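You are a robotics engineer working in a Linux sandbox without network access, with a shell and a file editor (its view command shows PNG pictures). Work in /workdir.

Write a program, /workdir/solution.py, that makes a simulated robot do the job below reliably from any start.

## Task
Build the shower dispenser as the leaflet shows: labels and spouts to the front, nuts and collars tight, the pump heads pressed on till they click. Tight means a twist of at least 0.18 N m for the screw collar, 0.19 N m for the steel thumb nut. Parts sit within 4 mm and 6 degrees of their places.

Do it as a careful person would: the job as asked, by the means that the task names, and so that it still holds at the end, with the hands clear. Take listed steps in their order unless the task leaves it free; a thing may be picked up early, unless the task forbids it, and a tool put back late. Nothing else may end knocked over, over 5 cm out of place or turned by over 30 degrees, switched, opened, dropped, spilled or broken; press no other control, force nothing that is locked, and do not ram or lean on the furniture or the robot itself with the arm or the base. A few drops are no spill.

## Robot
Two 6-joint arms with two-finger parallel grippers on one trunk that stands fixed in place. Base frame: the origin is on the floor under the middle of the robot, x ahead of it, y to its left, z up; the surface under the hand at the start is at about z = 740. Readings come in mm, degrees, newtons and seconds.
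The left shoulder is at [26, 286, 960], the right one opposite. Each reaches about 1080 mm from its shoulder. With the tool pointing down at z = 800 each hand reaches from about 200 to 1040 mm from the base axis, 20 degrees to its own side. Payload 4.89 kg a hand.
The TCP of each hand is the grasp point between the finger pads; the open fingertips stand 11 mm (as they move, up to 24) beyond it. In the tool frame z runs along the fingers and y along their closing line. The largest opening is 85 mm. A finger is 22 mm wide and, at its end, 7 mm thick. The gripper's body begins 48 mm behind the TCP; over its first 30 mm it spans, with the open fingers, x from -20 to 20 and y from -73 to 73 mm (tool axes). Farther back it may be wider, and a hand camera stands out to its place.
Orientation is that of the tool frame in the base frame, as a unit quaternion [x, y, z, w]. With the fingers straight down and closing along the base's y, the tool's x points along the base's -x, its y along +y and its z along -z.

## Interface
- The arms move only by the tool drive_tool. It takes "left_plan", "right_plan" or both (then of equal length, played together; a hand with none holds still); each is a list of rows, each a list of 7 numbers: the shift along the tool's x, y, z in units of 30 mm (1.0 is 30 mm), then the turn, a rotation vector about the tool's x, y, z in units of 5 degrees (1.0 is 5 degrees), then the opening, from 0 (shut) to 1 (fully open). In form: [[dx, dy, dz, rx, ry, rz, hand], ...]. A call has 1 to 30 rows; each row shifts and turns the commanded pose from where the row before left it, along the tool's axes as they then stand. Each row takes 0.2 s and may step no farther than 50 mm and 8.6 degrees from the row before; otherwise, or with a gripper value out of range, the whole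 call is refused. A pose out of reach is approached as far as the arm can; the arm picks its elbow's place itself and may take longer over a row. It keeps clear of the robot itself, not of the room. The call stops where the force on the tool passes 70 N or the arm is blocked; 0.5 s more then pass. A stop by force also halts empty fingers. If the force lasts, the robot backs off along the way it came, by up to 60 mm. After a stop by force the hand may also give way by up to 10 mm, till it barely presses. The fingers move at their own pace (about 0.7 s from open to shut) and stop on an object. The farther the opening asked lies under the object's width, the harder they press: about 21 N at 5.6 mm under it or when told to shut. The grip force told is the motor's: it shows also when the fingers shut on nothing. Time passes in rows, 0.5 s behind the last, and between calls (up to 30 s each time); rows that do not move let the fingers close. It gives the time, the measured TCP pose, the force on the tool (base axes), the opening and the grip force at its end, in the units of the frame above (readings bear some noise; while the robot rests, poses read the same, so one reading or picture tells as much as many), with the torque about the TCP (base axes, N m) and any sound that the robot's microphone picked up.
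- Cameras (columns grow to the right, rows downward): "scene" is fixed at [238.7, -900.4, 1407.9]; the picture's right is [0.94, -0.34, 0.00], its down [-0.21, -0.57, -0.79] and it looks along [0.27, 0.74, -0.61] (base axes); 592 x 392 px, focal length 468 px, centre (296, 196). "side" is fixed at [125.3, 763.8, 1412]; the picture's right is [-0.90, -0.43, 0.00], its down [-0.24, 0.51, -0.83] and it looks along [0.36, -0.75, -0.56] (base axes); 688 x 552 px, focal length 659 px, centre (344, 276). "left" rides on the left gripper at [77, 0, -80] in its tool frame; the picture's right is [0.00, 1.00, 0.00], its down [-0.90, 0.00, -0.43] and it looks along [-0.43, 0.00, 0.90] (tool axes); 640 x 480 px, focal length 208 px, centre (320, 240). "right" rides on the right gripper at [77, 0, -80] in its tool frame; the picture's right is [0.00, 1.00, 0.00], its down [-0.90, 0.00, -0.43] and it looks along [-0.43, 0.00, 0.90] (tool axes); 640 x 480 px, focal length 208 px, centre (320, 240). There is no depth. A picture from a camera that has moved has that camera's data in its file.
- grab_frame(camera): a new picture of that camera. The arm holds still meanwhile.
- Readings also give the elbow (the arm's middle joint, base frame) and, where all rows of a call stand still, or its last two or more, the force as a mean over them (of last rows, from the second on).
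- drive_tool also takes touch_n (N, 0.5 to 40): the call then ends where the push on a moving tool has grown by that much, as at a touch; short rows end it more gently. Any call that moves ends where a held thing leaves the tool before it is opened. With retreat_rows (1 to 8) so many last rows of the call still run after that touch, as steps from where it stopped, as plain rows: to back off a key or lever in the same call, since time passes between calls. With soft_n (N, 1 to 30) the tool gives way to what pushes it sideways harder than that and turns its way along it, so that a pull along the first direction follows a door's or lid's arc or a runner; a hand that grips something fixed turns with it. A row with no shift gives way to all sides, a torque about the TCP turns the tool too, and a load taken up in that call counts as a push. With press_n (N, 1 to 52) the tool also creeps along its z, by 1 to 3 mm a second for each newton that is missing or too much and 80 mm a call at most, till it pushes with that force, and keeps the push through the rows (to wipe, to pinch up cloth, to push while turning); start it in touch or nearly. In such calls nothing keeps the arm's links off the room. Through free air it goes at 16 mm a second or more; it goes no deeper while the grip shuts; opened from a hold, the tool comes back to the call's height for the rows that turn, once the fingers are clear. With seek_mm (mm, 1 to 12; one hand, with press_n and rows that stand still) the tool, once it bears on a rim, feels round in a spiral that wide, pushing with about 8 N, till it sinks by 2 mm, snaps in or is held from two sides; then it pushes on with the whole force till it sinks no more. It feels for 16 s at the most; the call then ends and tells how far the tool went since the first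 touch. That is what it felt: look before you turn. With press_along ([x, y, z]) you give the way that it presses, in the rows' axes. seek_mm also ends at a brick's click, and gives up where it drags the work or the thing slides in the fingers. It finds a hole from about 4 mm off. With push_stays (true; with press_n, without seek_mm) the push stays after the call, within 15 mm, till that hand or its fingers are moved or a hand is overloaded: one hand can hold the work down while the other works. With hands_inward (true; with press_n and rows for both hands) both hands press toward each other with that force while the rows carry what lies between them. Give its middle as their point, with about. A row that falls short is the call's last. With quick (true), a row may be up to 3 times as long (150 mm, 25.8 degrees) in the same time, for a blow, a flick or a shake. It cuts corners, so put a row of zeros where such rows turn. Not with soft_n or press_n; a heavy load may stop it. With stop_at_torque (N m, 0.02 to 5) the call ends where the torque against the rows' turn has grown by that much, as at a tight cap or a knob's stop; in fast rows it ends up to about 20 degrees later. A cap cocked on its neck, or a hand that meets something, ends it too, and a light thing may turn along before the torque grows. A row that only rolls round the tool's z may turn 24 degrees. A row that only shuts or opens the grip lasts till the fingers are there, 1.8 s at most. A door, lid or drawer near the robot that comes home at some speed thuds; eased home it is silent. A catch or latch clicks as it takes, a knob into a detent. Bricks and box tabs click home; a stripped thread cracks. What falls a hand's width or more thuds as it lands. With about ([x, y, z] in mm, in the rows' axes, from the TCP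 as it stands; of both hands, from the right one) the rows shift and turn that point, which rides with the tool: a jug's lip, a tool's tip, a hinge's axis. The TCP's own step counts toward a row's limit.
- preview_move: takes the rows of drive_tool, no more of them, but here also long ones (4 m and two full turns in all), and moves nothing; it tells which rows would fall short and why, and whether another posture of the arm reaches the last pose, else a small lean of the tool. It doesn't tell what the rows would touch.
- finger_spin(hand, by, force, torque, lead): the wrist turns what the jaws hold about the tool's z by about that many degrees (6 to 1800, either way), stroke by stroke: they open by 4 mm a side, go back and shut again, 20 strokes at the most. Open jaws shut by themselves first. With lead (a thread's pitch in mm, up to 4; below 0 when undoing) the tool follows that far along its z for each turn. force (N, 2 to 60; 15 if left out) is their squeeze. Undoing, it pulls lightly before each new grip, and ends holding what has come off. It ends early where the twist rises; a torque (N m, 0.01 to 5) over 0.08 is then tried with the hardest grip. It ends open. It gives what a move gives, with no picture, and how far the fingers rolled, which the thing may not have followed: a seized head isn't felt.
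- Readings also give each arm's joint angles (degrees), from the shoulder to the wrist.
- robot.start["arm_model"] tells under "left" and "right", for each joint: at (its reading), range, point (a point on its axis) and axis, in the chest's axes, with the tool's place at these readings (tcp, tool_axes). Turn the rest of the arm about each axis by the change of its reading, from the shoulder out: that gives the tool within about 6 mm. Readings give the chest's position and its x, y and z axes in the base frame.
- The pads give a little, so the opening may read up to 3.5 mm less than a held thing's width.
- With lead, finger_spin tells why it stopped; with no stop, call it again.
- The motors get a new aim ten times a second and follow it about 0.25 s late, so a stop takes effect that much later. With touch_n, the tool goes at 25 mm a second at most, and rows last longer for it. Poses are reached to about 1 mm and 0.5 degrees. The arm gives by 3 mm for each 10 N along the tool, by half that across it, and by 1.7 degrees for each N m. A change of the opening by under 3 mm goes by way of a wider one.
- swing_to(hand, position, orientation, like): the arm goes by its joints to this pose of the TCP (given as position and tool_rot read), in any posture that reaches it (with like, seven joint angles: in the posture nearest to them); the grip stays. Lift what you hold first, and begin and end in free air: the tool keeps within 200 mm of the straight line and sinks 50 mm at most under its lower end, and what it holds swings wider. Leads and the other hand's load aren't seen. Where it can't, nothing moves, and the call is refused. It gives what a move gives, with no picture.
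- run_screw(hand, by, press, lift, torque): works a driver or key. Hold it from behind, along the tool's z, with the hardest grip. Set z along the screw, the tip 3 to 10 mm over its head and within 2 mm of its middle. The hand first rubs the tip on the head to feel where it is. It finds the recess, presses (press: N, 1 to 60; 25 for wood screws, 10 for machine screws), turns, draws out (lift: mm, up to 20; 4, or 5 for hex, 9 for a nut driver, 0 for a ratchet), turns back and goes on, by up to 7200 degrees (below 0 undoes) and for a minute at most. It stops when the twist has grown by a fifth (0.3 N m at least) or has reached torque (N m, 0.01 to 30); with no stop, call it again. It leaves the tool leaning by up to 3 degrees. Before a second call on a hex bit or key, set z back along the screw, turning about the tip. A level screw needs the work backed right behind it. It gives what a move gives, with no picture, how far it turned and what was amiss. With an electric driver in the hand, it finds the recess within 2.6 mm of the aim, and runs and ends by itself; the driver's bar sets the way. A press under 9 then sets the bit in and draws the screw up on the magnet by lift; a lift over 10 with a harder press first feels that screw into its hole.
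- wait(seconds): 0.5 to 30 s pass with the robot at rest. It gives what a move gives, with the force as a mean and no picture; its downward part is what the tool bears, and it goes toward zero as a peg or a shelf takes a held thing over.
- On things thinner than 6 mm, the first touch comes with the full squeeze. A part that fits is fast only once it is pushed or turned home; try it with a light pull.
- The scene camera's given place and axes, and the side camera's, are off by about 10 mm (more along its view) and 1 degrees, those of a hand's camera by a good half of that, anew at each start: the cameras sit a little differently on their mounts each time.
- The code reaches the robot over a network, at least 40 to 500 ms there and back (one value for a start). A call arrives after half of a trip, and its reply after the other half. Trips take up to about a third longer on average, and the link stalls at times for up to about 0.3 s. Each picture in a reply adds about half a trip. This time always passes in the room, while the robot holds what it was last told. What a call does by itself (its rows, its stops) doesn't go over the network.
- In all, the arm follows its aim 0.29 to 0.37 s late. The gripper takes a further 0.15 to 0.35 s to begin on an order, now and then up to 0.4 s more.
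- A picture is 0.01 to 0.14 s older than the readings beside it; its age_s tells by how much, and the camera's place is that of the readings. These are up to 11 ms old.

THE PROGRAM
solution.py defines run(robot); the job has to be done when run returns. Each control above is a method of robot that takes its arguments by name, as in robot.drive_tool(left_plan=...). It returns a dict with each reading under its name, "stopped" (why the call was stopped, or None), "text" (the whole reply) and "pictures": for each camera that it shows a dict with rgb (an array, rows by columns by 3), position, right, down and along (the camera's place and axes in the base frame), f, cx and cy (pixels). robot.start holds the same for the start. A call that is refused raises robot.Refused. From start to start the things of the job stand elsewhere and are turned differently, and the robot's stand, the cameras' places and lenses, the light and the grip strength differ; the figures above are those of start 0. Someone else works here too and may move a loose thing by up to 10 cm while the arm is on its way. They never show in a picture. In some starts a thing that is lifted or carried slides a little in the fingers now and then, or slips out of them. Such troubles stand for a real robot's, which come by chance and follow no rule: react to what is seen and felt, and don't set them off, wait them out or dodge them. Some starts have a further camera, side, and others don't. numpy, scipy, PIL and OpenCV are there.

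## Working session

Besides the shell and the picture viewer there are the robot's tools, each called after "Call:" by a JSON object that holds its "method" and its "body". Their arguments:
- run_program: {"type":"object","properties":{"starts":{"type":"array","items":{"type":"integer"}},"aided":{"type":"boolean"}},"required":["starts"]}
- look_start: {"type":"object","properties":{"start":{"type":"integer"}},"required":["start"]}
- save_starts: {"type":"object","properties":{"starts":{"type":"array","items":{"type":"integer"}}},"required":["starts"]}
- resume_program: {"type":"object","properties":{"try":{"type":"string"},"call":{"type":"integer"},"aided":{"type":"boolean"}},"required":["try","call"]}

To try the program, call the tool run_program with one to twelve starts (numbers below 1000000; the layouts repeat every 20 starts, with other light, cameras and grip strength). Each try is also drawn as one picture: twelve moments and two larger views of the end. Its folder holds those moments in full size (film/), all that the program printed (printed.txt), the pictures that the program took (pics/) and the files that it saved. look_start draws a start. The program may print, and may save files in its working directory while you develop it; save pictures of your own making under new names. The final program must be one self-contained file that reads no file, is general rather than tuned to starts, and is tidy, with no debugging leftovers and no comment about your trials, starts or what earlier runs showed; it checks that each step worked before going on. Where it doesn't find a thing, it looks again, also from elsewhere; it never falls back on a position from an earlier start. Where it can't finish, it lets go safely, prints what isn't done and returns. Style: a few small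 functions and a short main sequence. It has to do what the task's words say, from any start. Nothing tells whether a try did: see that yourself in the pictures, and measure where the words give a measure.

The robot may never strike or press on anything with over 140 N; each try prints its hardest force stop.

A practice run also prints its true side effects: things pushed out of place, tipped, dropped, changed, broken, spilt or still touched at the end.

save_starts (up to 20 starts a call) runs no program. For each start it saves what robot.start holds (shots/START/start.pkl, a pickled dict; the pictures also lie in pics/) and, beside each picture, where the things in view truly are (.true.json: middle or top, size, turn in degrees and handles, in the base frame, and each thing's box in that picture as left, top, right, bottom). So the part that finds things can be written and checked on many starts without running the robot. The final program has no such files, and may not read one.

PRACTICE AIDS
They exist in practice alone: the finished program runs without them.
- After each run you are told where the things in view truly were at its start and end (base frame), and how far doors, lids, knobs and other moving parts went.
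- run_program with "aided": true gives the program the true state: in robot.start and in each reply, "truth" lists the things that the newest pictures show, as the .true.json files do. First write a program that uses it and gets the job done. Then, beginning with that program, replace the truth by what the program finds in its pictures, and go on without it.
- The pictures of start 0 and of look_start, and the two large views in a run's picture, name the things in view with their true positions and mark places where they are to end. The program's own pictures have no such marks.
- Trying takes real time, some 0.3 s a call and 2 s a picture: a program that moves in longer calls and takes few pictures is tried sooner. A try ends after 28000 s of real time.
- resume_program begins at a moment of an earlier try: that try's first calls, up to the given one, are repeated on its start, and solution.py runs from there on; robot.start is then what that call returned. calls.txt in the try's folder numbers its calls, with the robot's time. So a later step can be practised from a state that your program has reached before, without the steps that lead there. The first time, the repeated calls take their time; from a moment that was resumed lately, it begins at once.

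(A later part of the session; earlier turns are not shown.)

```bash
cd /workdir; cat src/a_*.py src/b_*.py
```

```text
"""Builds the shower dispenser: bottles, lock bar, thumb nuts, pumps, collars, pump heads.

Everything is found with the two hand cameras, by fitting the parts' known shapes to the
edges in the pictures. Units: mm, degrees, N, N m. A pose is a 4 x 4 matrix in the base frame.
"""
from collections import namedtuple
from contextlib import suppress
from functools import lru_cache
from itertools import islice, product, takewhile
from operator import itemgetter

import cv2
import numpy as np
from scipy.optimize import least_squares
from scipy.spatial.transform import Rotation

TABLE = 740.0


# ---------------------------------------------------------------- poses

def frame(x=0.0, y=0.0, z=0.0, yaw=0.0):
    return nudge([x, y, z, 0, 0, yaw])


def nudge(step):
    """The pose made of a shift and a rotation vector."""
    pose = np.eye(4)
    pose[:3, :3] = Rotation.from_rotvec(step[3:], degrees=True).as_matrix()
    pose[:3, 3] = step[:3]
    return pose


def apply(pose, points):
    return np.asarray(points, float) @ pose[:3, :3].T + pose[:3, 3]


def yaw_of(pose):
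    return np.degrees(np.arctan2(-pose[0, 1], pose[1, 1]))


def tilt_of(pose):
    return np.degrees(np.arccos(np.clip(pose[2, 2], -1, 1)))


def wrap(angle, period=360):
    return (angle + period / 2) % period - period / 2


def apart(a, b):
    """The level distance between two poses."""
    return np.linalg.norm(a[:2, 3] - b[:2, 3])


def raised(pose, height):
    return frame(z=height) @ pose


def upright(pose, z):
    return frame(*pose[:2, 3], z, yaw_of(pose))


inv = np.linalg.inv


# ---------------------------------------------------------------- shapes
# An edge is a list of samples, each a point and a second one a little farther along it.
# A part's frame has its origin in the middle of its foot; its front looks along -y.

def line(a, b, pitch=6.0):
    a, b = np.array(a, float), np.array(b, float)
    length = np.linalg.norm(b - a)
    count = max(2, round(length / pitch))
    points = a + (b - a) * np.linspace(0, 1, count + 2)[1:-1, None]
    return np.stack([points, points + (b - a) / length * 0.1], 1)


def ring(radius, z, x=0.0):
    angles = np.linspace(0, 2 * np.pi, int(10 + 1.5 * radius), endpoint=False)[:, None] + [0, 0.01]
    return np.stack([x + radius * np.cos(angles), radius * np.sin(angles), z + 0 * angles], -1)


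def rect(x0, x1, y0, y1, z, pitch=6.0):
    corners = [(x0, y0, z), (x1, y0, z), (x1, y1, z), (x0, y1, z)]
    return np.vstack([line(corners[i - 1], corners[i], pitch) for i in range(4)])


def uprights(xs, ys, z0, z1):
    return np.vstack([line((x, y, z0), (x, y, z1), 8) for x in xs for y in ys])


def block(x0, x1, y0, y1, z0, z1, corner=0.0):
    return [(x0 + x1) / 2, (y0 + y1) / 2, (z0 + z1) / 2, (x1 - x0) / 2, (y1 - y0) / 2, (z1 - z0) / 2, corner]


def rod(radius, z0, z1, x=0.0):
    return block(x - radius, x + radius, -radius, radius, z0, z1, radius)


def gap(points, solids):
    """How far the points lie outside these blocks and rods."""
    out = abs(points - solids[..., :3]) - solids[..., 3:6]
    flat, high = out[..., :2] + solids[..., 6:], out[..., 2]
    flat = np.linalg.norm(np.maximum(flat, 0), axis=-1) + np.minimum(flat.max(-1), 0) - solids[..., 6]
    return np.hypot(np.maximum(flat, 0), np.maximum(high, 0)) + np.minimum(np.maximum(flat, high), 0)


class Shape:
    """marks: level edges to search for; edges: further ones to fit; face: points of known
    colour; blocks: upright blocks and rods; flanks: rods whose outline is fitted too;
    period: the turn after which it looks the same, 0 for a round part."""

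    def __init__(self, marks, blocks, face=(), edges=(), flanks=(), period=0):
        self.marks, self.edges = (np.vstack([np.empty((0, 2, 3)), *lines]) for lines in (marks, edges))
        self.blocks, self.flanks = np.reshape(blocks, (-1, 7)), np.reshape(flanks, (-1, 7))
        self.solids = np.vstack([self.blocks, self.flanks])
        self.face, self.period = np.reshape(face, (-1, 3)).astype(float), period
        self.radius = np.linalg.norm(self.marks[:, 0, :2], axis=1).max(initial=0)
        low, high = (self.solids[:, :3] - self.solids[:, 3:6]).min(0), (self.solids[:, :3] + self.solids[:, 3:6]).max(0)
        self.bounds, self.height = np.r_[(low + high) / 2, (high - low) / 2, 0], high[2]
        self.points = np.vstack([self.outline(eye)[:, 0] for eye in 1e4 * np.eye(3)[:2]])

    def outline(self, eye):
        """All edge samples as seen from eye."""
        edges = [self.marks, self.edges]
        for x, y, z, radius, _, half, _ in self.flanks:
            toward = np.arctan2(eye[1] - y, eye[0] - x)
            spread = np.arccos(radius / max(radius, np.hypot(eye[0] - x, eye[1] - y)))
            for angle in (toward - spread, toward + spread):
                foot = np.array([x + radius * np.cos(angle), y + radius * np.sin(angle), z])
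                edges.append(line(foot - [0, 0, half], foot + [0, 0, half], max(3.0, half / 5)))
        return np.vstack(edges)

    def distance(self, points):
        return gap(points[..., None, :], self.solids).min(-1)

    def hides(self, points, eye):
        """Which points lie behind a solid, as seen from eye."""
        rays = (eye - points) / np.linalg.norm(eye - points, axis=1, keepdims=True) + 1e-9
        middle, half = self.solids[:, None, :3], self.solids[:, None, 3:6]
        walls = (np.stack([middle - half, middle + half]) - points) / rays
        enter, leave = np.maximum(walls.min(0).max(-1), 1.5), walls.max(0).min(-1)
        solid, point = crossed = np.nonzero(enter < leave)
        probes = points[point] + rays[point] * np.linspace(enter[crossed], leave[crossed], 7)[..., None]
        return np.isin(np.arange(len(points)), point[gap(probes, self.solids[solid]).min(0) < -0.3])

    def laid(self, turn):
        """The pose in which it lies on the origin, turned by this rotation vector."""
        pose = nudge([0, 0, 0, *turn]) @ frame(z=-self.height / 2)
        return raised(pose, -apply(pose, self.points)[:, 2].min() if np.any(turn) else self.height / 2)

    def tumbled(self, tilt):
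        """What shows of it from above when it is laid over by tilt about its y."""
        pose = self.laid([0, tilt, 0])
        eye = apply(inv(pose), [0, 0, 1e4])
        edges = self.outline(eye)
        marks = apply(pose, edges[~self.hides(edges[:, 0], eye)])
        ways = marks[:, 1] - marks[:, 0]
        marks = marks[abs(ways[:, 2]) < 0.8 * np.linalg.norm(ways, axis=1)]
        spine = np.outer(np.linspace(0.3, 0.7, 5), [0, 0, self.height])
        face = apply(pose, spine if 30 < abs(tilt) < 150 else self.face)
        for _ in range(3):
            face[:, 2] -= self.distance(apply(inv(pose), face))
        for points in (marks, face):
            points[..., 2] = 2 * np.round(points[..., 2] / 2)
        return Shape([marks], self.solids, face, period=360 if tilt % 180 else self.period)


def dots(radius, z):
    return ring(radius, z)[::2, 0]


POCKETS, STUDS = (-78.0, 0.0, 78.0), (-137.0, 137.0)
SHAPES = {
    'bracket': Shape(
        marks=[*(line((x + side, -24, 26), (x + side, 24, 26), 8) for x in POCKETS for side in (-26, 26)),
               *(line((x - 24, -26, 26), (x + 24, -26, 26), 8) for x in POCKETS),
               *(line((x, -32, z), (x, 32, z), 10) for x, z in ((-158, 8), (-112, 26), (112, 26), (158, 8))),
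               line((-158, 32.4, 63), (158, 32.4, 63), 10)],
        edges=[line((-158, -32, 8), (-112, -32, 8)), line((112, -32, 8), (158, -32, 8)),
               line((-112, -32, 26), (112, -32, 26), 12), uprights((-158, 158), (32,), 8, 63)],
        face=[(x, y, 26) for x in (-108, -39, 39, 108) for y in (-20, 0, 20)],
        blocks=[block(-158, 158, -32, 36, 0, 8), block(-158, 158, 32.4, 36, 0, 63),
                *(block(-112, 112, y, y + 6, 0, 26) for y in (-32, 26)),
                *(block(x0, x1, -32, 32, 0, 26) for x0, x1 in ((-112, -104), (-52, -26), (26, 52), (104, 112)))],
        flanks=[rod(radius, z0, z1, x) for x in STUDS for radius, z0, z1 in ((5.8, 8, 93), (2.6, 93, 117.5))],
        period=360),
    'bottle': Shape(
        marks=[ring(8, 112.5), ring(12, 112.5), rect(-24, 24, -24, 24, 84)],
        edges=[rect(-24.3, 24.3, -24.3, 24.3, 0.7), uprights((-23.8, 23.8), (-23.8, 23.8), 4, 81)],
        face=[*dots(10, 112.5), *dots(19, 85)],
        blocks=[block(-25, 25, -25, 25, 0, 85, 4), rod(12, 85, 112.5)], flanks=[rod(12.3, 87, 112)], period=90),
    'bar': Shape(
        marks=[rect(-153, 153, -20, 20, 8, 8), *(ring(14, 8, x) for x in POCKETS), *(ring(3.4, 8, x) for x in STUDS)],
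        edges=[rect(-153, 153, -20, 20, 0, 8)],
        face=[(x, y, 8) for x in (-146, -115, -39, 39, 115, 146) for y in (-12, 12)],
        blocks=[block(-153, 153, -20, 20, 0, 8)], period=180),
    'rest': Shape(marks=[], blocks=[block(-115, 115, -8, 8, 0, 6), *(block(x, x + 10, -28, 28, 0, 12) for x in (-115, 105))]),
    'nut': Shape(
        marks=[ring(12.1, 14), ring(2.9, 14)], edges=[ring(12.3, 5), ring(5.8, 0), ring(2.9, 0)],
        face=dots(7.5, 14), blocks=[], flanks=[rod(12.5, 5, 14), rod(5.8, 0, 5)]),
    'collar': Shape(
        marks=[ring(16.2, 18), ring(6.45, 18)], edges=[ring(16.2, 0), ring(13, 0)],
        face=dots(11.5, 18), blocks=[], flanks=[rod(16.5, 0, 18)]),
    'pump': Shape(
        marks=[ring(11.9, 94), ring(3.3, 121.4)], face=dots(9, 95),
        edges=[ring(2.4, 2.6), ring(7.5, 67.5), ring(6, 95), ring(5.9, 110.5)],
        blocks=[rod(11.8, 93.8, 94.2), rod(3.3, 118, 121.4)],
        flanks=[rod(2.4, 2.6, 62), rod(7.6, 67.5, 93), rod(5.9, 95, 110.5), rod(4.2, 111, 118)]),
    'head': Shape(
        marks=[ring(11.4, 19.3), rect(-3.7, 3.7, -35.5, -13, 17.5, 3)[:-2]],
        edges=[ring(12.1, 0.3), ring(4.3, 0), rect(-3.7, 3.7, -35.5, -13, 13, 3)[:-2]],
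        face=[*dots(7, 19.3), *((0, -y, 17.5) for y in range(15, 35, 2))],
        blocks=[block(-3.7, 3.7, -35.5, 0, 13, 17.5), rod(11.4, 0, 19.3)], flanks=[rod(12.1, 0.3, 18)], period=360),
    'rack': Shape(
        marks=[rect(-95, 95, -21, 21, 101)], face=[(x, y, 101) for x in (-85, -30, 30, 85) for y in (-12, 12)],
        blocks=[block(-97, 97, -21, 21, 93, 101), block(-97, 97, -30, 30, 0, 8),
                block(-97, -88, -25, 25, 0, 93), block(88, 97, -25, 25, 0, 93)], period=180),
    'leaflet': Shape(
        marks=[line((-212, 0, 0), (212, 0, 0), 10)], edges=[line((x, 0, 0), (x, 140, 200), 10) for x in (-212, 212)],
        face=[(x, 14, 20) for x in range(-200, 201, 25)],
        blocks=[block(-212, 212, 0.7 * z, 190, 0, z) for z in (0.2, *range(19, 267, 19))], period=360),
}
# How a part may come to lie when it falls: its tilt, and how high over the table its lowest point then is.
RESTS = {
    'bottle': [*product((0, 35, 70, 90, 105), (0, 12, 26))],
    'bar': [*product((0, 12, 24), (0, 12)), (0, 93), (0, 120)],
    'pump': [*product((70, 84, 95, 115), (0, 18)), (0, 8), (0, 29)],
    'nut': [*product((0, 90, 180), (0, 8, 104))],
    'collar': [*product((0, 40, 90, 140, 180), (0, 8, 108))],
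    'head': [*product((0, 90, -90, 180), (0, 8, 101)), (0, 144)],
}


# ---------------------------------------------------------------- pictures

# Against the table's colour: log(red / green), log(blue / green), how far they stray, and the least brightness.
COLOURS = {'orange': (0.86, -1.0, 0.35, 0), 'cream': (0.28, -0.36, 0.09, 0), 'green': (-0.31, -0.61, 0.3, 0),
           'grey': (0.23, -0.23, 0.13, 0), 'light': (0.23, -0.23, 0.13, 70), 'paper': (0.23, -0.23, 0.13, 0),
           'wood': (0.5, -0.6, 0.18, 0)}
TIPS = np.array([0.0, 23.1, 112.1])  # the middle between the open fingertips, in a hand camera's axes


class Thing:
    """place: its x and z on the bracket, once it sits there; origin: where it was last picked up;
    stops: the spots on the table that it has been taken to."""

    def __init__(self, kind, pose, colour='grey', shape=None):
        self.kind, self.pose, self.colour, self.shape = kind, pose, colour, shape or SHAPES[kind]
        self.place, self.origin, self.stops = None, pose, []

    @property
    def stands(self):
        return tilt_of(self.pose) < 3

    @property
    def middle(self):
        return frame(*apply(self.pose, [0, 0, self.shape.height / 2]))

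    @property
    def top(self):
        return apply(self.pose, self.shape.points)[:, 2].max()

    def distance(self, points):
        return self.shape.distance(apply(inv(self.pose), points))


def joined(things, origin, view):
    """One thing made of these, which stand square to origin, with the marks that the view shows."""
    marks, blocks, edges, flanks = [], [], [], []
    for thing in things:
        shape, shift = thing.shape, (inv(origin) @ thing.pose)[:3, 3]
        shown = view.sees(apply(thing.pose, shape.marks[:, 0]), things)
        marks.append(shape.marks[shown] + shift)
        edges += [shape.marks[~shown] + shift, shape.edges + shift]
        blocks += [*shape.blocks + [*shift, 0, 0, 0, 0]]
        flanks += [*shape.flanks + [*shift, 0, 0, 0, 0]]
    return Thing('assembly', origin, shape=Shape(marks, blocks, edges=edges, flanks=flanks, period=360))


def fingertip(width):
    """How far the fingertips stand beyond the TCP at this opening."""
    return 0.92 * np.sqrt(57.15 ** 2 - (width / 2 - 4.93) ** 2) - 28.6


def finger(width):
    """Corners of the finger on the +y side, from its tip to its knuckle, in the tool frame."""
    y, z = width / 2, fingertip(width)
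    rungs = [(11, y, y + 7.5, z), (11, y, y + 15, z - 18), (14, y, y + 32, z - 42), (20, y, 73, -55)]
    return np.array([[(side * x, across, height) for side in (-1, 1) for across in (inner, outer)]
                     for x, inner, outer, height in rungs])


def place_of(picture):
    return np.vstack([np.column_stack([picture[key] for key in ('right', 'down', 'along', 'position')]), [0, 0, 0, 1]])


class View:
    """A hand camera's picture; mount corrects the camera's given place."""

    def __init__(self, picture, mount):
        self.given = place_of(picture)
        self.focal, self.centre = picture['f'], np.array([picture['cx'], picture['cy']]) - 0.5
        self.remount(mount)
        rgb = picture['rgb'].astype(np.float32) + 2
        blue = rgb[(rgb[..., 2] > 1.28 * rgb[..., 0]) & (rgb[..., 2] > 35)]
        rgb /= np.median(blue if len(blue) > 500 else rgb.reshape(-1, 3), axis=0)
        self.image = cv2.GaussianBlur(100 * np.sqrt(rgb), (0, 0), 0.6)
        self.chroma = 2 * np.log(self.image[..., ::2] / self.image[..., 1:2])
        self.free, self.novel = np.ones((2, *rgb.shape[:2]), np.float32)
        self.free[385:] = 0
        for side in (-1, 1):
            corners = self.project(apply(picture['tool'], finger(picture['width']) * [1, side, 1]))
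            for link in zip(corners, corners[1:]):
                paint(self.free, np.vstack(link), 0)
        self.free = cv2.erode(self.free, np.ones((5, 5)), borderValue=0)

    def remount(self, mount):
        pose = self.given @ frame(*TIPS) @ nudge(mount) @ frame(*-TIPS)
        self.eye, self.to_camera = pose[:3, 3], inv(pose)

    def project(self, points):
        local = apply(self.to_camera, points)
        return local[..., :2] / np.maximum(local[..., 2:], 1.0) * self.focal + self.centre

    def likeness(self, colour):
        *chroma, spread, least = COLOURS[colour]
        tinted = np.exp(-0.5 * ((self.chroma - np.float32(chroma)) ** 2).sum(-1) / spread ** 2)
        return tinted * np.clip((self.image[..., 1] - least) / 12, 0.2, 1) * self.novel

    def discount(self, things):
        """Lets the places where these things show count less in a search."""
        cube = np.array([*product((-1, 1), repeat=3)])
        for thing in things:
            for solid in thing.shape.solids:
                paint(self.novel, self.project(apply(thing.pose, solid[:3] + solid[3:6] * cube)), 0.3)

    def sees(self, points, things):
        """Which points neither the fingers nor these things hide."""
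        seen = sample(self.free, self.project(points)[None])[0] > 0.99
        for thing in things:
            local = inv(thing.pose)
            seen &= ~thing.shape.hides(apply(local, points), apply(local, self.eye))
        return seen

    def match(self, edges, reach):
        """For each edge sample: the strongest edge within reach pixels across it, the way
        across, and whether there is one."""
        ends = self.project(edges)
        at, along = ends[:, 0], ends[:, 1] - ends[:, 0]
        along /= np.linalg.norm(along, axis=1, keepdims=True) + 1e-9
        across = along[:, ::-1] * [-1, 1]
        offsets = np.arange(-reach - 0.5, reach + 0.51, 0.25)
        path = at[:, None] + across[:, None] * offsets[:, None]
        profile = sum(sample(self.image, path + along[:, None] * side, cv2.BORDER_REPLICATE) for side in (-1, 0, 1)) / 3
        slope = np.linalg.norm(profile[:, 4:] - profile[:, :-4], axis=2)
        before, here, after = slope[:, :-2], slope[:, 1:-1], slope[:, 2:]
        peaks = here * (here >= before) * (here > after)
        best = np.arange(len(at)), (peaks * np.exp(-0.5 * (offsets[3:-3] / reach) ** 2)).argmax(1)
        offset = offsets[3:-3][best[1]] + 0.125 * ((before - after) / (before - 2 * here + after - 1e-6))[best]
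        found = peaks[best] > 4
        return at + across * (offset * found)[:, None], across, found


def sample(image, pixels, border=cv2.BORDER_CONSTANT):
    return cv2.remap(image, pixels.astype(np.float32), None, cv2.INTER_LINEAR, borderMode=border)


def paint(image, corners, value):
    cv2.fillConvexPoly(image, cv2.convexHull(corners.round().astype(np.int32)), value)


def scan(thing, views, reach, turn):
    """The poses, level with the thing's and within reach and turn of it, where its marks
    and colour show best in the views. Yields (score, pose), the best first."""
    shape, around = thing.shape, thing.pose
    cell = (1.0 if shape.radius < 30 else 1.3 if shape.radius < 50 else 2.0) * np.interp(np.max(reach), (8, 50), (0.6, 1.5))
    turn = min(turn, shape.period / 2)
    steps = round(turn * shape.radius / 240)
    half = np.ceil(np.broadcast_to(reach, 2) / cell).astype(int)
    pad = int(shape.radius / cell) + 2
    grid = np.stack(np.meshgrid(*(np.arange(-n - pad, n + pad + 1) * cell for n in half), indexing='ij'), -1)
    likeness = [view.likeness(thing.colour) for view in views]
    lines, tints = {}, {}
    for z in {*shape.marks[:, 0, 2].round(1), *shape.face[:, 2]}:
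        plane = apply(around, np.dstack([grid, np.full(grid.shape[:2], z)]))
        line_sum, tint_sum, weights = 0j, 0.0, 1e-3
        for view, like in zip(views, likeness):
            pixels = view.project(plane)
            weight = sample(view.free, pixels) * (300 / np.linalg.norm(plane - view.eye, axis=2)) ** 4
            flat = cv2.GaussianBlur(sample(view.image, pixels, cv2.BORDER_REPLICATE), (0, 0), 0.6)
            doubled = ((np.gradient(flat, axis=0) + 1j * np.gradient(flat, axis=1)) ** 2).sum(-1)
            line_sum = line_sum - weight * doubled / (abs(doubled) + 20)
            tint_sum, weights = tint_sum + weight * sample(like, pixels), weights + weight
        lines[z], tints[z] = (line_sum / (weights + 0.1)).astype(np.complex64), np.float32(tint_sum / weights)

    def under(layers, point):
        i, j = np.rint(point[:2] / cell).astype(int) + pad
        return layers[point[2].round(1)][i:i + 2 * half[0] + 1, j:j + 2 * half[1] + 1]

    best, best_yaw = np.zeros((2, int(turn // 23) + 1, *(2 * half + 1)), np.float32)
    for yaw in np.arange(-steps, steps + 1) * turn / max(steps, 1):
        turned, sector = frame(yaw=yaw), int((yaw + turn) // 46)
        marks = apply(turned, shape.marks)
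        ways = np.exp(-2j * np.angle((marks[:, 1] - marks[:, 0]) @ [1, 1j, 0])).astype(np.complex64)
        score = sum(under(lines, point) * way for point, way in zip(marks[:, 0], ways)).real / len(ways)
        if len(shape.face):
            score *= sum(under(tints, point) for point in apply(turned, shape.face)) / len(shape.face)
        best_yaw[sector][score > best[sector]] = yaw
        best[sector] = np.maximum(best[sector], score)
    for _ in range(200):
        sector, i, j = peak = np.unravel_index(best.argmax(), best.shape)
        yield float(best[peak]), around @ frame(*((i, j) - half) * cell, 0, best_yaw[peak])
        cv2.circle(best[sector], (int(j), int(i)), int(np.clip(shape.radius, 10, 20) / cell), 0, -1)


ON_TABLE = (10, 10, 0, 0, 0, 20)


def fit(thing, views, others=(), slack=ON_TABLE, about=None, reaches=(3, 2, 1.5, 1.2), mount=None):
    """Moves the thing till its edges lie on those in the views, and tells what share of them
    does. slack is how far it may shift and turn along the axes of about, its own if left out.
    A mount, if given, is refined in place along with it, by six more figures of slack."""
    start, about = thing.pose, thing.pose if about is None else about
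    slack = np.array(slack, float)
    step, loose, given = 0 * slack, slack > 0, np.copy(mount)

    def settle(values):
        step[loose] = values
        thing.pose = about @ nudge(step[:6]) @ inv(about) @ start
        if mount is not None:
            mount[:] = given + step[6:]
            for view in views:
                view.remount(mount)

    def misfit(values):
        settle(values)
        gaps = [((view.project(apply(thing.pose, points)) - at) * across).sum(1) for view, points, at, across in pairs]
        return np.concatenate([*gaps, values / slack[loose]])

    for reach in reaches:
        pairs, total = [], 0
        for view in views:
            edges = thing.shape.outline(apply(inv(thing.pose), view.eye))
            edges = edges[view.sees(apply(thing.pose, edges[:, 0]), [thing, *others])]
            if len(edges):
                at, across, found = view.match(apply(thing.pose, edges), reach)
                pairs.append((view, edges[found, 0], at[found], across[found]))
                total += len(edges)
        if total < 10:
            return 0.0
        gaps = misfit(least_squares(misfit, step[loose], loss='cauchy', f_scale=max(0.3, reach / 4), max_nfev=12).x)
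    return (abs(gaps[:-loose.sum()]) < 0.7).sum() / total


def refit(thing, views, others=(), **options):
    """A fit, tried again from farther off where the first leaves many edges unexplained."""
    start = thing.pose
    best = fit(thing, views, others, **options), thing.pose
    if best[0] < 0.75:
        thing.pose = start
        best = max(best, (fit(thing, views, others, reaches=(6, 4, 2, 1.2), **options), thing.pose), key=itemgetter(0))
    thing.pose = best[1]
    return best[0]


def candidates(like, others, views, reach, turn, count=1):
    """Up to count things like this one, round its pose; in a wide search, only in places that are not taken."""
    wide, found = np.max(reach) > 20, []
    peaks = takewhile(lambda peak: peak[0] > (0.2 if wide else 0.12), scan(like, views, reach, turn))
    trials = (Thing(like.kind, pose, like.colour, like.shape) for _, pose in peaks)
    free = (trial for trial in trials if not wide or all(other.distance(trial.middle[:3, 3]) > 2 for other in others + found))
    for trial in islice(free, count + 6 * wide):
        nearest = sorted(views, key=lambda view: np.linalg.norm(view.eye - trial.middle[:3, 3]))[:4]
        if refit(trial, nearest, others) > (0.4 + 0.1 * wide if like.colour in ('grey', 'light') else 0.3):
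            found.append(trial)
        if len(found) == count:
            break
    return found


def identify(part, others, views, reach):
    """The part's likeliest pose within reach of where it was, however it lies, and how well that fits the views."""
    def free(points):
        return min(other.distance(points).min() for other in others) > 0.5

    for view in views:
        view.discount(others)
    guesses, best = [], (0.0, part.pose)
    for tilt, height in RESTS[part.kind]:
        shape, lie = part.shape.tumbled(tilt), part.shape.laid([0, tilt, 0])
        like = Thing(part.kind, frame(*part.middle[:2, 3], TABLE + height), part.colour, shape)
        peaks = (peak for peak in scan(like, views, reach, 180) if free(apply(peak[1], shape.face)))
        guesses += [(score * 0.95 ** rank, pose @ lie, apply(inv(lie), shape.face))
                    for rank, (score, pose) in enumerate(islice(peaks, 8))]
    for _, pose, face in sorted(guesses, key=itemgetter(0))[-45:]:
        trial = Thing(part.kind, pose, part.colour)
        share = refit(trial, views, others, slack=(8, 8, 8, 10, 10, 10), about=trial.middle)
        face = apply(trial.pose, face)
        if free(face):
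            novel = np.mean([sample(view.novel, view.project(face)[None]) for view in views])
            best = max(best, (share * (0.75 + 0.25 * novel), trial.pose), key=itemgetter(0))
    return best


def rough_mount(pictures):
    """The camera's shift on its mount, from where its open fingertips show in all pictures."""
    bright = cv2.GaussianBlur(np.max([picture['rgb'].max(2) for picture in pictures], 0), (0, 0), 0.7)
    dark = np.uint8(bright < 0.5 * np.median(bright[200:330, 280:360]))
    _, labels = cv2.connectedComponents(cv2.morphologyEx(dark, cv2.MORPH_OPEN, np.ones((3, 3))))
    hand = np.isin(labels, labels[-1]) & (labels > 0)
    tips = []
    for first in (170, 320):
        rows, columns = np.nonzero(hand[230:, first:first + 150])
        tips.append((first + columns[rows <= rows.min() + 2].mean(), 229.5 + rows.min()))
    seen = (np.array(tips) + 0.5 - [pictures[0]['cx'], pictures[0]['cy']]) / pictures[0]['f']
    return np.r_[TIPS - np.r_[seen.mean(0), 1] * 91 / (seen[1, 0] - seen[0, 0]), 0, 0, 0]


def print_on(bottle, side, view, others):
    """How strongly the label's lines of print show on this side; None if the view can't tell."""
    across, height = np.meshgrid(np.arange(-13.0, 14), np.arange(76.0, 22, -1))
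    points = apply(bottle.pose @ frame(yaw=side), np.dstack([across, 0 * across - 25, height]))
    pixels = view.project(points)
    area = cv2.contourArea(np.float32(pixels[[0, 0, -1, -1], [0, -1, -1, 0]]))
    if area < 350 or not view.sees(points[::7, ::13].reshape(-1, 3), [bottle, *others]).all():
        return None
    profile = sample(view.image, pixels).mean((1, 2))
    bands = sum(weight * np.exp(-0.5 * ((height[:, 0] - z) / 2.5) ** 2) for z, weight in ((69, 0.7), (49, 1), (32, 0.4)))
    terms = np.column_stack([bands, np.vander(np.linspace(-1, 1, len(bands)), 5)])
    return abs(np.linalg.lstsq(terms, profile, rcond=None)[0][0]) / profile.mean()
```

```bash
cd /workdir; cat src/c_*.py src/d_*.py
```

```text
# ---------------------------------------------------------------- arms

DOWN = np.diag([-1.0, 1, -1, 1])  # the tool pointing down; at yaw 0 its camera is on the robot's side
CAMERA = np.array([[0, -0.9028, -0.4301, 77], [1, 0, 0, 0], [0, -0.4301, 0.9028, -80], [0, 0, 0, 1]])
REACH = 805.0  # from an arm's hub to its wrist


class Trouble(Exception):
    """A step has not worked."""


@lru_cache
def fingers(width):
    """Points all over both fingers, in the tool frame."""
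    rungs = finger(width)
    links = [np.linspace(low, high, 6) for low, high in zip(rungs, rungs[1:])]
    points = np.concatenate([np.linspace(link[:, :2], link[:, 2:], 5).reshape(-1, 3) for link in links])
    return np.vstack([points, points * [1, -1, 1]])


HOUSING = np.vstack([[*product((65, 82, 100), (-14, 0, 14), (-74, -100))], [*product((-20, 0, 20), (-15, 0, 15), (-48,))],
                     dots(55, -80), dots(45, -130), dots(45, -190)])
JOINT = np.vstack([dots(58, 0), dots(42, -42), [0, 0, -60]])


class Arm:
    def __init__(self, robot, name):
        self.robot, self.name, self.side = robot, name, 1 if name == 'left' else -1
        self.hub = np.array([60.0, 420 * self.side, 960])
        self.mount, self.camera_offsets = np.zeros(6), []
        self.held, self.grip, self.gripped = None, None, 0.0
        self.opening, self.clicked = 85.0, False
        self.read(robot.start)

    def read(self, reply):
        self.pose = frame(*reply[self.name + '_position'])
        self.pose[:3, :3] = Rotation.from_quat(reply[self.name + '_tool_rot']).as_matrix()
        self.width = reply[self.name + '_gripper_width']
        self.clicked = self.clicked or 'snap' in reply['text']
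        if self.held:
            self.held.pose = self.pose @ self.grip
        return reply

    def hold(self, part):
        """Notes that the fingers have shut on the part."""
        self.held, self.grip, self.gripped, self.opening = part, inv(self.pose) @ part.pose, self.width, 0

    def wrist(self, pose):
        """The middles of the three wrist joints, from the hand back."""
        first = apply(pose, [0, 0, -242])
        x, y, _ = first - self.hub
        plane = np.arctan2(y, x) + self.side * np.arcsin(134 / max(134, np.hypot(x, y)))
        across = np.array([-np.sin(plane), np.cos(plane), 0])
        link = np.cross(pose[:3, 2], across)
        second = first - 100 * link / np.linalg.norm(link)
        return first, second, second + 134 * self.side * across

    def body(self, pose):
        """Points all over the hand's housing and the wrist."""
        return np.vstack([apply(pose, HOUSING), *(joint + JOINT for joint in self.wrist(pose))])

    def bulk(self, pose):
        """The same, with the fingers and what they hold."""
        points = [self.body(pose), apply(pose, fingers(max(self.width, self.opening)))]
        return np.vstack([*points, apply(pose @ self.grip, self.held.shape.points)] if self.held else points)

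    def heading(self, pose):
        x, y, _ = self.wrist(pose)[2] - self.hub
        return np.degrees(np.arctan2(y, x))

    def twist(self, pose):
        """How far the wrist is rolled from its middle in this pose."""
        first, second, _ = self.wrist(pose)
        x, y, _ = (second - first) @ pose[:3, :3]
        return np.degrees(np.arctan2(y, x))

    def spare(self, pose):
        """How far the wrist then is from the end of its reach, and from the robot itself."""
        (x, y, _), _, third = self.wrist(pose)
        distance = np.linalg.norm(third - self.hub)
        return min(REACH - distance, distance - 170, x - 290 + 0.15 * min(0, self.side * y))

    def reaches(self, pose):
        return self.spare(pose) > 0 and abs(self.twist(pose)) < 160

    def climb(self, pose, height):
        """Up from pose as far as the arm reaches, then on to that height nearer to its hub."""
        wrist, rise = self.wrist(pose)[2] - self.hub, max(0, height - pose[2, 3])
        out, up = wrist[:2], wrist[2]
        ceiling = np.sqrt(max(0, REACH ** 2 - out @ out)) - up
        excess = max(0, 1 - np.sqrt(REACH ** 2 - (up + rise) ** 2) / np.linalg.norm(out))
        return raised(pose, np.clip(ceiling, 0, rise)), frame(*-excess * out, rise) @ pose

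    def path(self, start, goal, step=45.0):
        """Poses in a straight line to goal, with the wrist rolling within its range."""
        ends = []
        for pose in (start, goal):
            yaw = self.heading(pose) + self.twist(pose)
            lean = Rotation.from_matrix((frame(yaw=-yaw) @ pose @ DOWN)[:3, :3]).as_rotvec(degrees=True)
            ends.append(np.r_[pose[:3, 3], yaw, lean])
        change = ends[1] - ends[0]
        count = int(max(np.linalg.norm(change[:3]) / step, (abs(change[3]) + np.linalg.norm(change[4:])) / 8)) + 1
        return [frame(*way[:4]) @ nudge([0, 0, 0, *way[4:]]) @ DOWN for way in np.linspace(*ends, count + 1)]

    def drive(self, steps, **options):
        """Runs these steps, each a pose as seen from the one before."""
        rows = [[*step[:3, 3] / 30, *Rotation.from_matrix(step[:3, :3]).as_rotvec(degrees=True) / 5, self.opening / 85]
                for step in steps]
        for first in range(0, len(rows), 30):
            plan = {self.name + '_plan': np.array(rows[first:first + 30]).tolist()}
            try:
                reply = self.read(self.robot.drive_tool(**plan, **options))
            except self.robot.Refused as refusal:
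                raise Trouble(f'a move was refused: {refusal}') from None
            if self.held and abs(self.width - self.gripped) > 5:
                part, self.held = self.held, None
                raise Trouble(f'the {part.kind} has left the fingers')
            if reply['stopped']:
                break
        return reply

    def move(self, goal, step=45.0, **options):
        poses = self.path(self.pose, goal, step)
        reply = self.drive([inv(a) @ b for a, b in zip(poses, poses[1:])], **options)
        if not options and np.linalg.norm((self.pose - goal)[:3, 3]) > 12:
            raise Trouble(f'the {self.name} arm fell short: {reply["stopped"]}')
        return reply

    def settle(self, goal, within=0.4):
        """Moves to goal, then takes out what error is left."""
        self.move(goal)
        for _ in range(6):
            if apart(self.pose, goal) < within and abs(wrap(yaw_of(self.pose) - yaw_of(goal))) < 0.8 * within:
                break
            self.move(0.3 * self.pose + 0.7 * goal)

    def lower(self, goal, force):
        """Goes down to goal in stages, each aimed anew, till a push of that force stops it."""
        depth = self.pose[2, 3] - goal[2, 3]
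        for height in np.linspace(depth, 0, int(np.clip(depth / 9, 1, 4)) + 1)[1:]:
            if self.move(raised(goal, height), step=4, touch_n=force)['stopped']:
                break

    def spin(self, **options):
        return self.read(self.robot.finger_spin(hand=self.name, force=15, **options))

    def set_opening(self, opening):
        self.opening = min(opening, 85)
        self.drive([np.eye(4)])

    def picture(self):
        """A picture, with the camera's place brought in line with the TCP's readings."""
        picture = dict(self.robot.grab_frame(camera=self.name)['pictures'][self.name])
        tool = place_of(picture) @ inv(CAMERA)
        self.camera_offsets.append((tool - self.pose)[:3, 3])
        offset = np.median(self.camera_offsets, axis=0)
        picture['position'] = picture['position'] - offset
        self.pose = frame(*-offset) @ tool
        if self.held:
            self.held.pose = self.pose @ self.grip
        return picture | {'tool': self.pose, 'width': self.width}

    def look(self):
        return View(self.picture(), self.mount)


# ---------------------------------------------------------------- the bench: what lies where

# kind, colour, how many, height of the foot; those that are surest to find come first
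STOCK = [('leaflet', 'paper', 1, TABLE), ('rack', 'wood', 1, TABLE), ('bracket', 'grey', 1, TABLE),
         ('bottle', 'orange', 1, TABLE), ('bottle', 'cream', 1, TABLE), ('bottle', 'green', 1, TABLE),
         ('pump', 'light', 3, TABLE + 8), ('collar', 'light', 3, TABLE), ('nut', 'light', 2, TABLE),
         ('head', 'grey', 3, TABLE)]
SIDES = (0, 90, 180, 270)
MIDDLE, EXTENT = frame(675, 0, 0, -90), (650, 375)  # the part of the table that the arms reach


class Bench:
    def __init__(self, robot):
        self.robot = robot
        self.arms = [Arm(robot, 'right'), Arm(robot, 'left')]
        self.things, self.bracket = [], None

    def all(self, kind):
        return [thing for thing in self.things if thing.kind == kind]

    def but(self, *things):
        return [thing for thing in self.things if thing not in things]

    def mounted(self):
        return [thing for thing in self.things if thing.place]

    def seat(self, place):
        return self.bracket.pose @ frame(place[0], 0, place[1])

    def clearance(self, points, *ignored):
        """The least distance from these points to the things on the bench, up to 50."""
        least = 50.0
        for thing in self.but(*ignored):
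            local = apply(inv(thing.pose), points)
            near = local[gap(local, thing.shape.bounds) < least]
            least = thing.shape.distance(near).min(initial=least)
        return least

    def room(self, arm, poses):
        """The least clearance of the hand, with what it holds, in these poses."""
        points = np.vstack([arm.bulk(pose) for pose in poses])
        return min(self.clearance(points, arm.held), points[:, 2].min() - TABLE)

    def go(self, arm, goal):
        """Takes the hand to goal: directly if that is near and free, else over all things."""
        other = self.arms[arm is self.arms[0]]
        if np.linalg.norm(other.pose[:3, 3] - self.berth(other)[:3, 3]) > 30:
            self.travel(other, self.berth(other))
        if apart(arm.pose, goal) < 120 and self.room(arm, arm.path(arm.pose, goal, 10)[1:]) > 12:
            return arm.move(goal)
        return self.travel(arm, goal)

    def travel(self, arm, goal):
        """Up, across and down; a part is carried no higher than it has to be."""
        hang = max(pose[2, 3] - arm.bulk(pose)[:, 2].min() for pose in (arm.pose, goal))
        for height in np.arange(TABLE + (45 if arm.held else 150) + hang, 1200, 20):
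            route = [*arm.climb(arm.pose, height), *arm.climb(goal, height)[::-1]]
            if self.room(arm, arm.path(route[1], route[2], 15)) > 18:
                break
        for pose in [*route, goal]:
            if np.linalg.norm(pose[:3, 3] - arm.pose[:3, 3]) > 4 or pose is goal:
                arm.move(pose)

    @staticmethod
    def berth(arm):
        return frame(400, 540 * arm.side, 1080) @ DOWN

    def overview(self, arm, yaw=0, shift=0):
        """Pictures of this arm's half of the table."""
        pictures = []
        for x, y in ((500, 420), (720, 400), (740, 90), (500, 110)):
            self.go(arm, frame(x - shift / 2, (y + shift) * arm.side, 1060, yaw * arm.side) @ DOWN)
            pictures.append(arm.picture())
        return pictures

    def calibrate(self, arm, pictures):
        """Finds how the camera sits on the hand, from views of the lock bar from all sides; gives the bar."""
        views = [View(picture, rough_mount(pictures)) for picture in pictures]
        _, pose = next(scan(Thing('bar', raised(MIDDLE, TABLE + 12)), views, EXTENT, 45))
        for x, y, z, yaw in ((0, 0, 940, 0), (0, 40, 940, -90), (0, -40, 940, 90), (20, 0, 1040, -150 * arm.side)):
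            arm.move(frame(pose[0, 3] + x, pose[1, 3] + y, z, yaw + arm.heading(pose) * (z > 1000)) @ DOWN)
            pictures = [*pictures, arm.picture()]
        results = []
        for lean in (0, 0.7, -0.7):
            mount = rough_mount(pictures) + [0, 0, 0, lean, 0, 0]
            views = [View(picture, mount) for picture in pictures]
            bar = Thing('bar', next(scan(Thing('bar', pose), views[:4], 20, 4))[1])
            fit(bar, views, slack=ON_TABLE + (0, 0, 0, 1, 1, 1), mount=mount, reaches=(8, 6, 4, 3))
            results.append((fit(bar, views, slack=ON_TABLE + (1,) * 6, mount=mount), mount, bar))
        share, arm.mount, bar = max(results, key=itemgetter(0))
        return bar if share > 0.65 else None

    def survey(self):
        """Calibrates both cameras and finds everything on the table."""
        views = []
        for arm in self.arms:
            for yaw, shift in ((0, 0), (30, 40), (-30, -40)):
                pictures = self.overview(arm, yaw, shift)
                bar = self.calibrate(arm, pictures)
                if bar:
                    break
            else:
                raise Trouble('the lock bar is not to be found')
            views += [View(picture, arm.mount) for picture in pictures]
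        self.things = [bar, Thing('rest', upright(bar.pose, TABLE))]
        self.take_stock(views)

    def overviews(self):
        """Pictures of the whole table, each time from other places."""
        for yaw, shift in ((50, 40), (-50, -50), (90, -20)):
            yield [View(picture, arm.mount) for arm in self.arms for picture in self.overview(arm, yaw, shift)]

    def take_stock(self, views):
        """Adds the things that are still missing."""
        for kind, colour, count, foot in STOCK:
            missing = count - sum(thing.colour == colour for thing in self.all(kind))
            if missing:
                like = Thing(kind, raised(MIDDLE, foot), colour)
                self.things += candidates(like, self.things, views, EXTENT, 45 if kind == 'leaflet' else 180, missing)

    def pick(self, kind, colour=None):
        """The loose thing of this kind that has the most room round it; looks for one if none is known."""
        overviews = self.overviews()
        while not (loose := [thing for thing in self.all(kind) if colour in (None, thing.colour) and not thing.place]):
            views = next(overviews, None)
            if not views:
                raise Trouble(f'no {kind} is to be found')
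            self.take_stock(views)
        return max(loose, key=lambda thing: self.clearance(apply(thing.pose, dots(25, 20)), thing))

    def spot(self, thing, views, reach=12, turn=10):
        """Finds the thing in these views, near where it was."""
        if thing.stands:
            found = candidates(thing, self.but(thing), views, reach, turn)
        else:
            trial = Thing(thing.kind, thing.pose, thing.colour)
            found = [trial] * int(refit(trial, views, self.but(thing), slack=(3, 3, 0, 0, 0, 3), about=trial.middle) > 0.35)
        if found:
            thing.pose = found[0].pose
        return bool(found)

    def spot_assembly(self, view, reach=8, turn=3):
        """Finds the bracket with all that is on it."""
        whole = joined(self.mounted(), self.bracket.pose, view)
        found = len(whole.shape.marks) > 40 and candidates(whole, self.but(*self.mounted()), [view], reach, turn)
        if found:
            self.shift_assembly(found[0].pose)
        return bool(found)

    def shift_assembly(self, pose):
        self.bracket.pose = pose
        for thing in self.mounted():
            thing.pose = self.seat(thing.place)

    def vantage(self, arm, pose, height, back=0, yaws=range(0, 360, 15)):
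        """A free hand pose, at this height or over it and drawn back by so much, from which to look down on pose."""
        for z in np.arange(height, 1100, 20):
            hands = [frame(*pose[:2, 3], z, yaw) @ frame(back) @ DOWN for yaw in yaws]
            for hand in sorted(hands, key=lambda hand: abs(arm.twist(hand)) - 3 * min(0, arm.spare(hand))):
                hand = arm.climb(hand, z)[1]
                if abs(arm.twist(hand)) < 160 and self.room(arm, [hand]) > 15:
                    return hand
        return arm.climb(frame(*pose[:2, 3], 1130, arm.heading(pose)) @ DOWN, 1130)[1]

    def nearest_arm(self, pose):
        return self.arms[int(pose[1, 3] > 0)]

    def circle(self, pose, height):
        """Views of this place from three sides."""
        arm, pose, views = self.nearest_arm(pose), frame(max(380, pose[0, 3]), pose[1, 3]), []
        arm.opening = 85
        for turn in (-110, 0, 110):
            self.go(arm, self.vantage(arm, pose, height, 0, arm.heading(pose) + turn + np.array([0, 15, -15])))
            views.append(arm.look())
        return views

    def find(self, part):
        """Looks for a part that may lie anyhow: round the place where it was, then all over the table."""
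        last, best = upright(part.middle, TABLE), (0.0, None)
        spots = [frame(x, y, TABLE) for x in (520, 780) for y in range(-500, 501, 250)]
        for part.pose in [last, *sorted(spots, key=lambda spot: apart(spot, last))]:
            share, part.pose = identify(part, self.but(part), self.circle(part.pose, 930), 150)
            if share > 0.25:
                views = self.circle(part.middle, max(890, part.top + 60))
                best = max(best, identify(part, self.but(part), views, 30), key=itemgetter(0))
            if best[0] > (0.5 if part.kind == 'bottle' else 0.65):
                break
        if best[0] < 0.35:
            raise Trouble(f'a {part.kind} is not to be found')
        part.pose = pose = best[1]
        if tilt_of(pose) < 8:
            part.pose = upright(pose, pose[2, 3] if pose[2, 3] > TABLE + 3 else TABLE)

    def watch(self, view, part):
        """Keeps track of the loose things round the part."""
        for thing in self.but(part):
            if thing.kind in HANDLING and not thing.place and apart(thing.pose, part.pose) < 200:
                if view.sees(apply(thing.pose, thing.shape.face), self.but(thing)).all():
                    self.spot(thing, [view]) or self.spot(thing, [view], 120, 180)

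    def face_label(self, arm, bottle):
        """Turns the bottle's frame so that its front is the side with the label; tells whether it could."""
        stands, seen = {}, {}
        for side in SIDES:
            hands = (bottle.pose @ frame(yaw=side + skew) @ frame(0, -out, height, 90) @ DOWN
                     for out, height in ((25, 155), (10, 190), (0, 155)) for skew in (0, 25, -25))
            stands[side] = next((hand for hand in hands if arm.reaches(hand) and self.room(arm, [hand]) > 10), None)
        stands = {side: hand for side, hand in stands.items() if hand is not None}
        while stands and max(seen.values(), default=0) < 0.045:
            side = min(stands, key=lambda side: abs(arm.twist(stands[side]) - arm.twist(arm.pose)))
            self.go(arm, stands.pop(side))
            view = arm.look()
            if not self.spot(bottle, [view]):
                raise Trouble('the bottle has moved')
            if (strength := print_on(bottle, side, view, self.but(bottle))) is not None:
                seen[side] = strength
        labelled = [max(seen, key=seen.get)] if max(seen.values(), default=0) > 0.025 else [*{*SIDES} - {*seen}]
        if len(labelled) == 1:
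            bottle.pose = bottle.pose @ frame(yaw=labelled[0])
        return len(labelled) == 1
```

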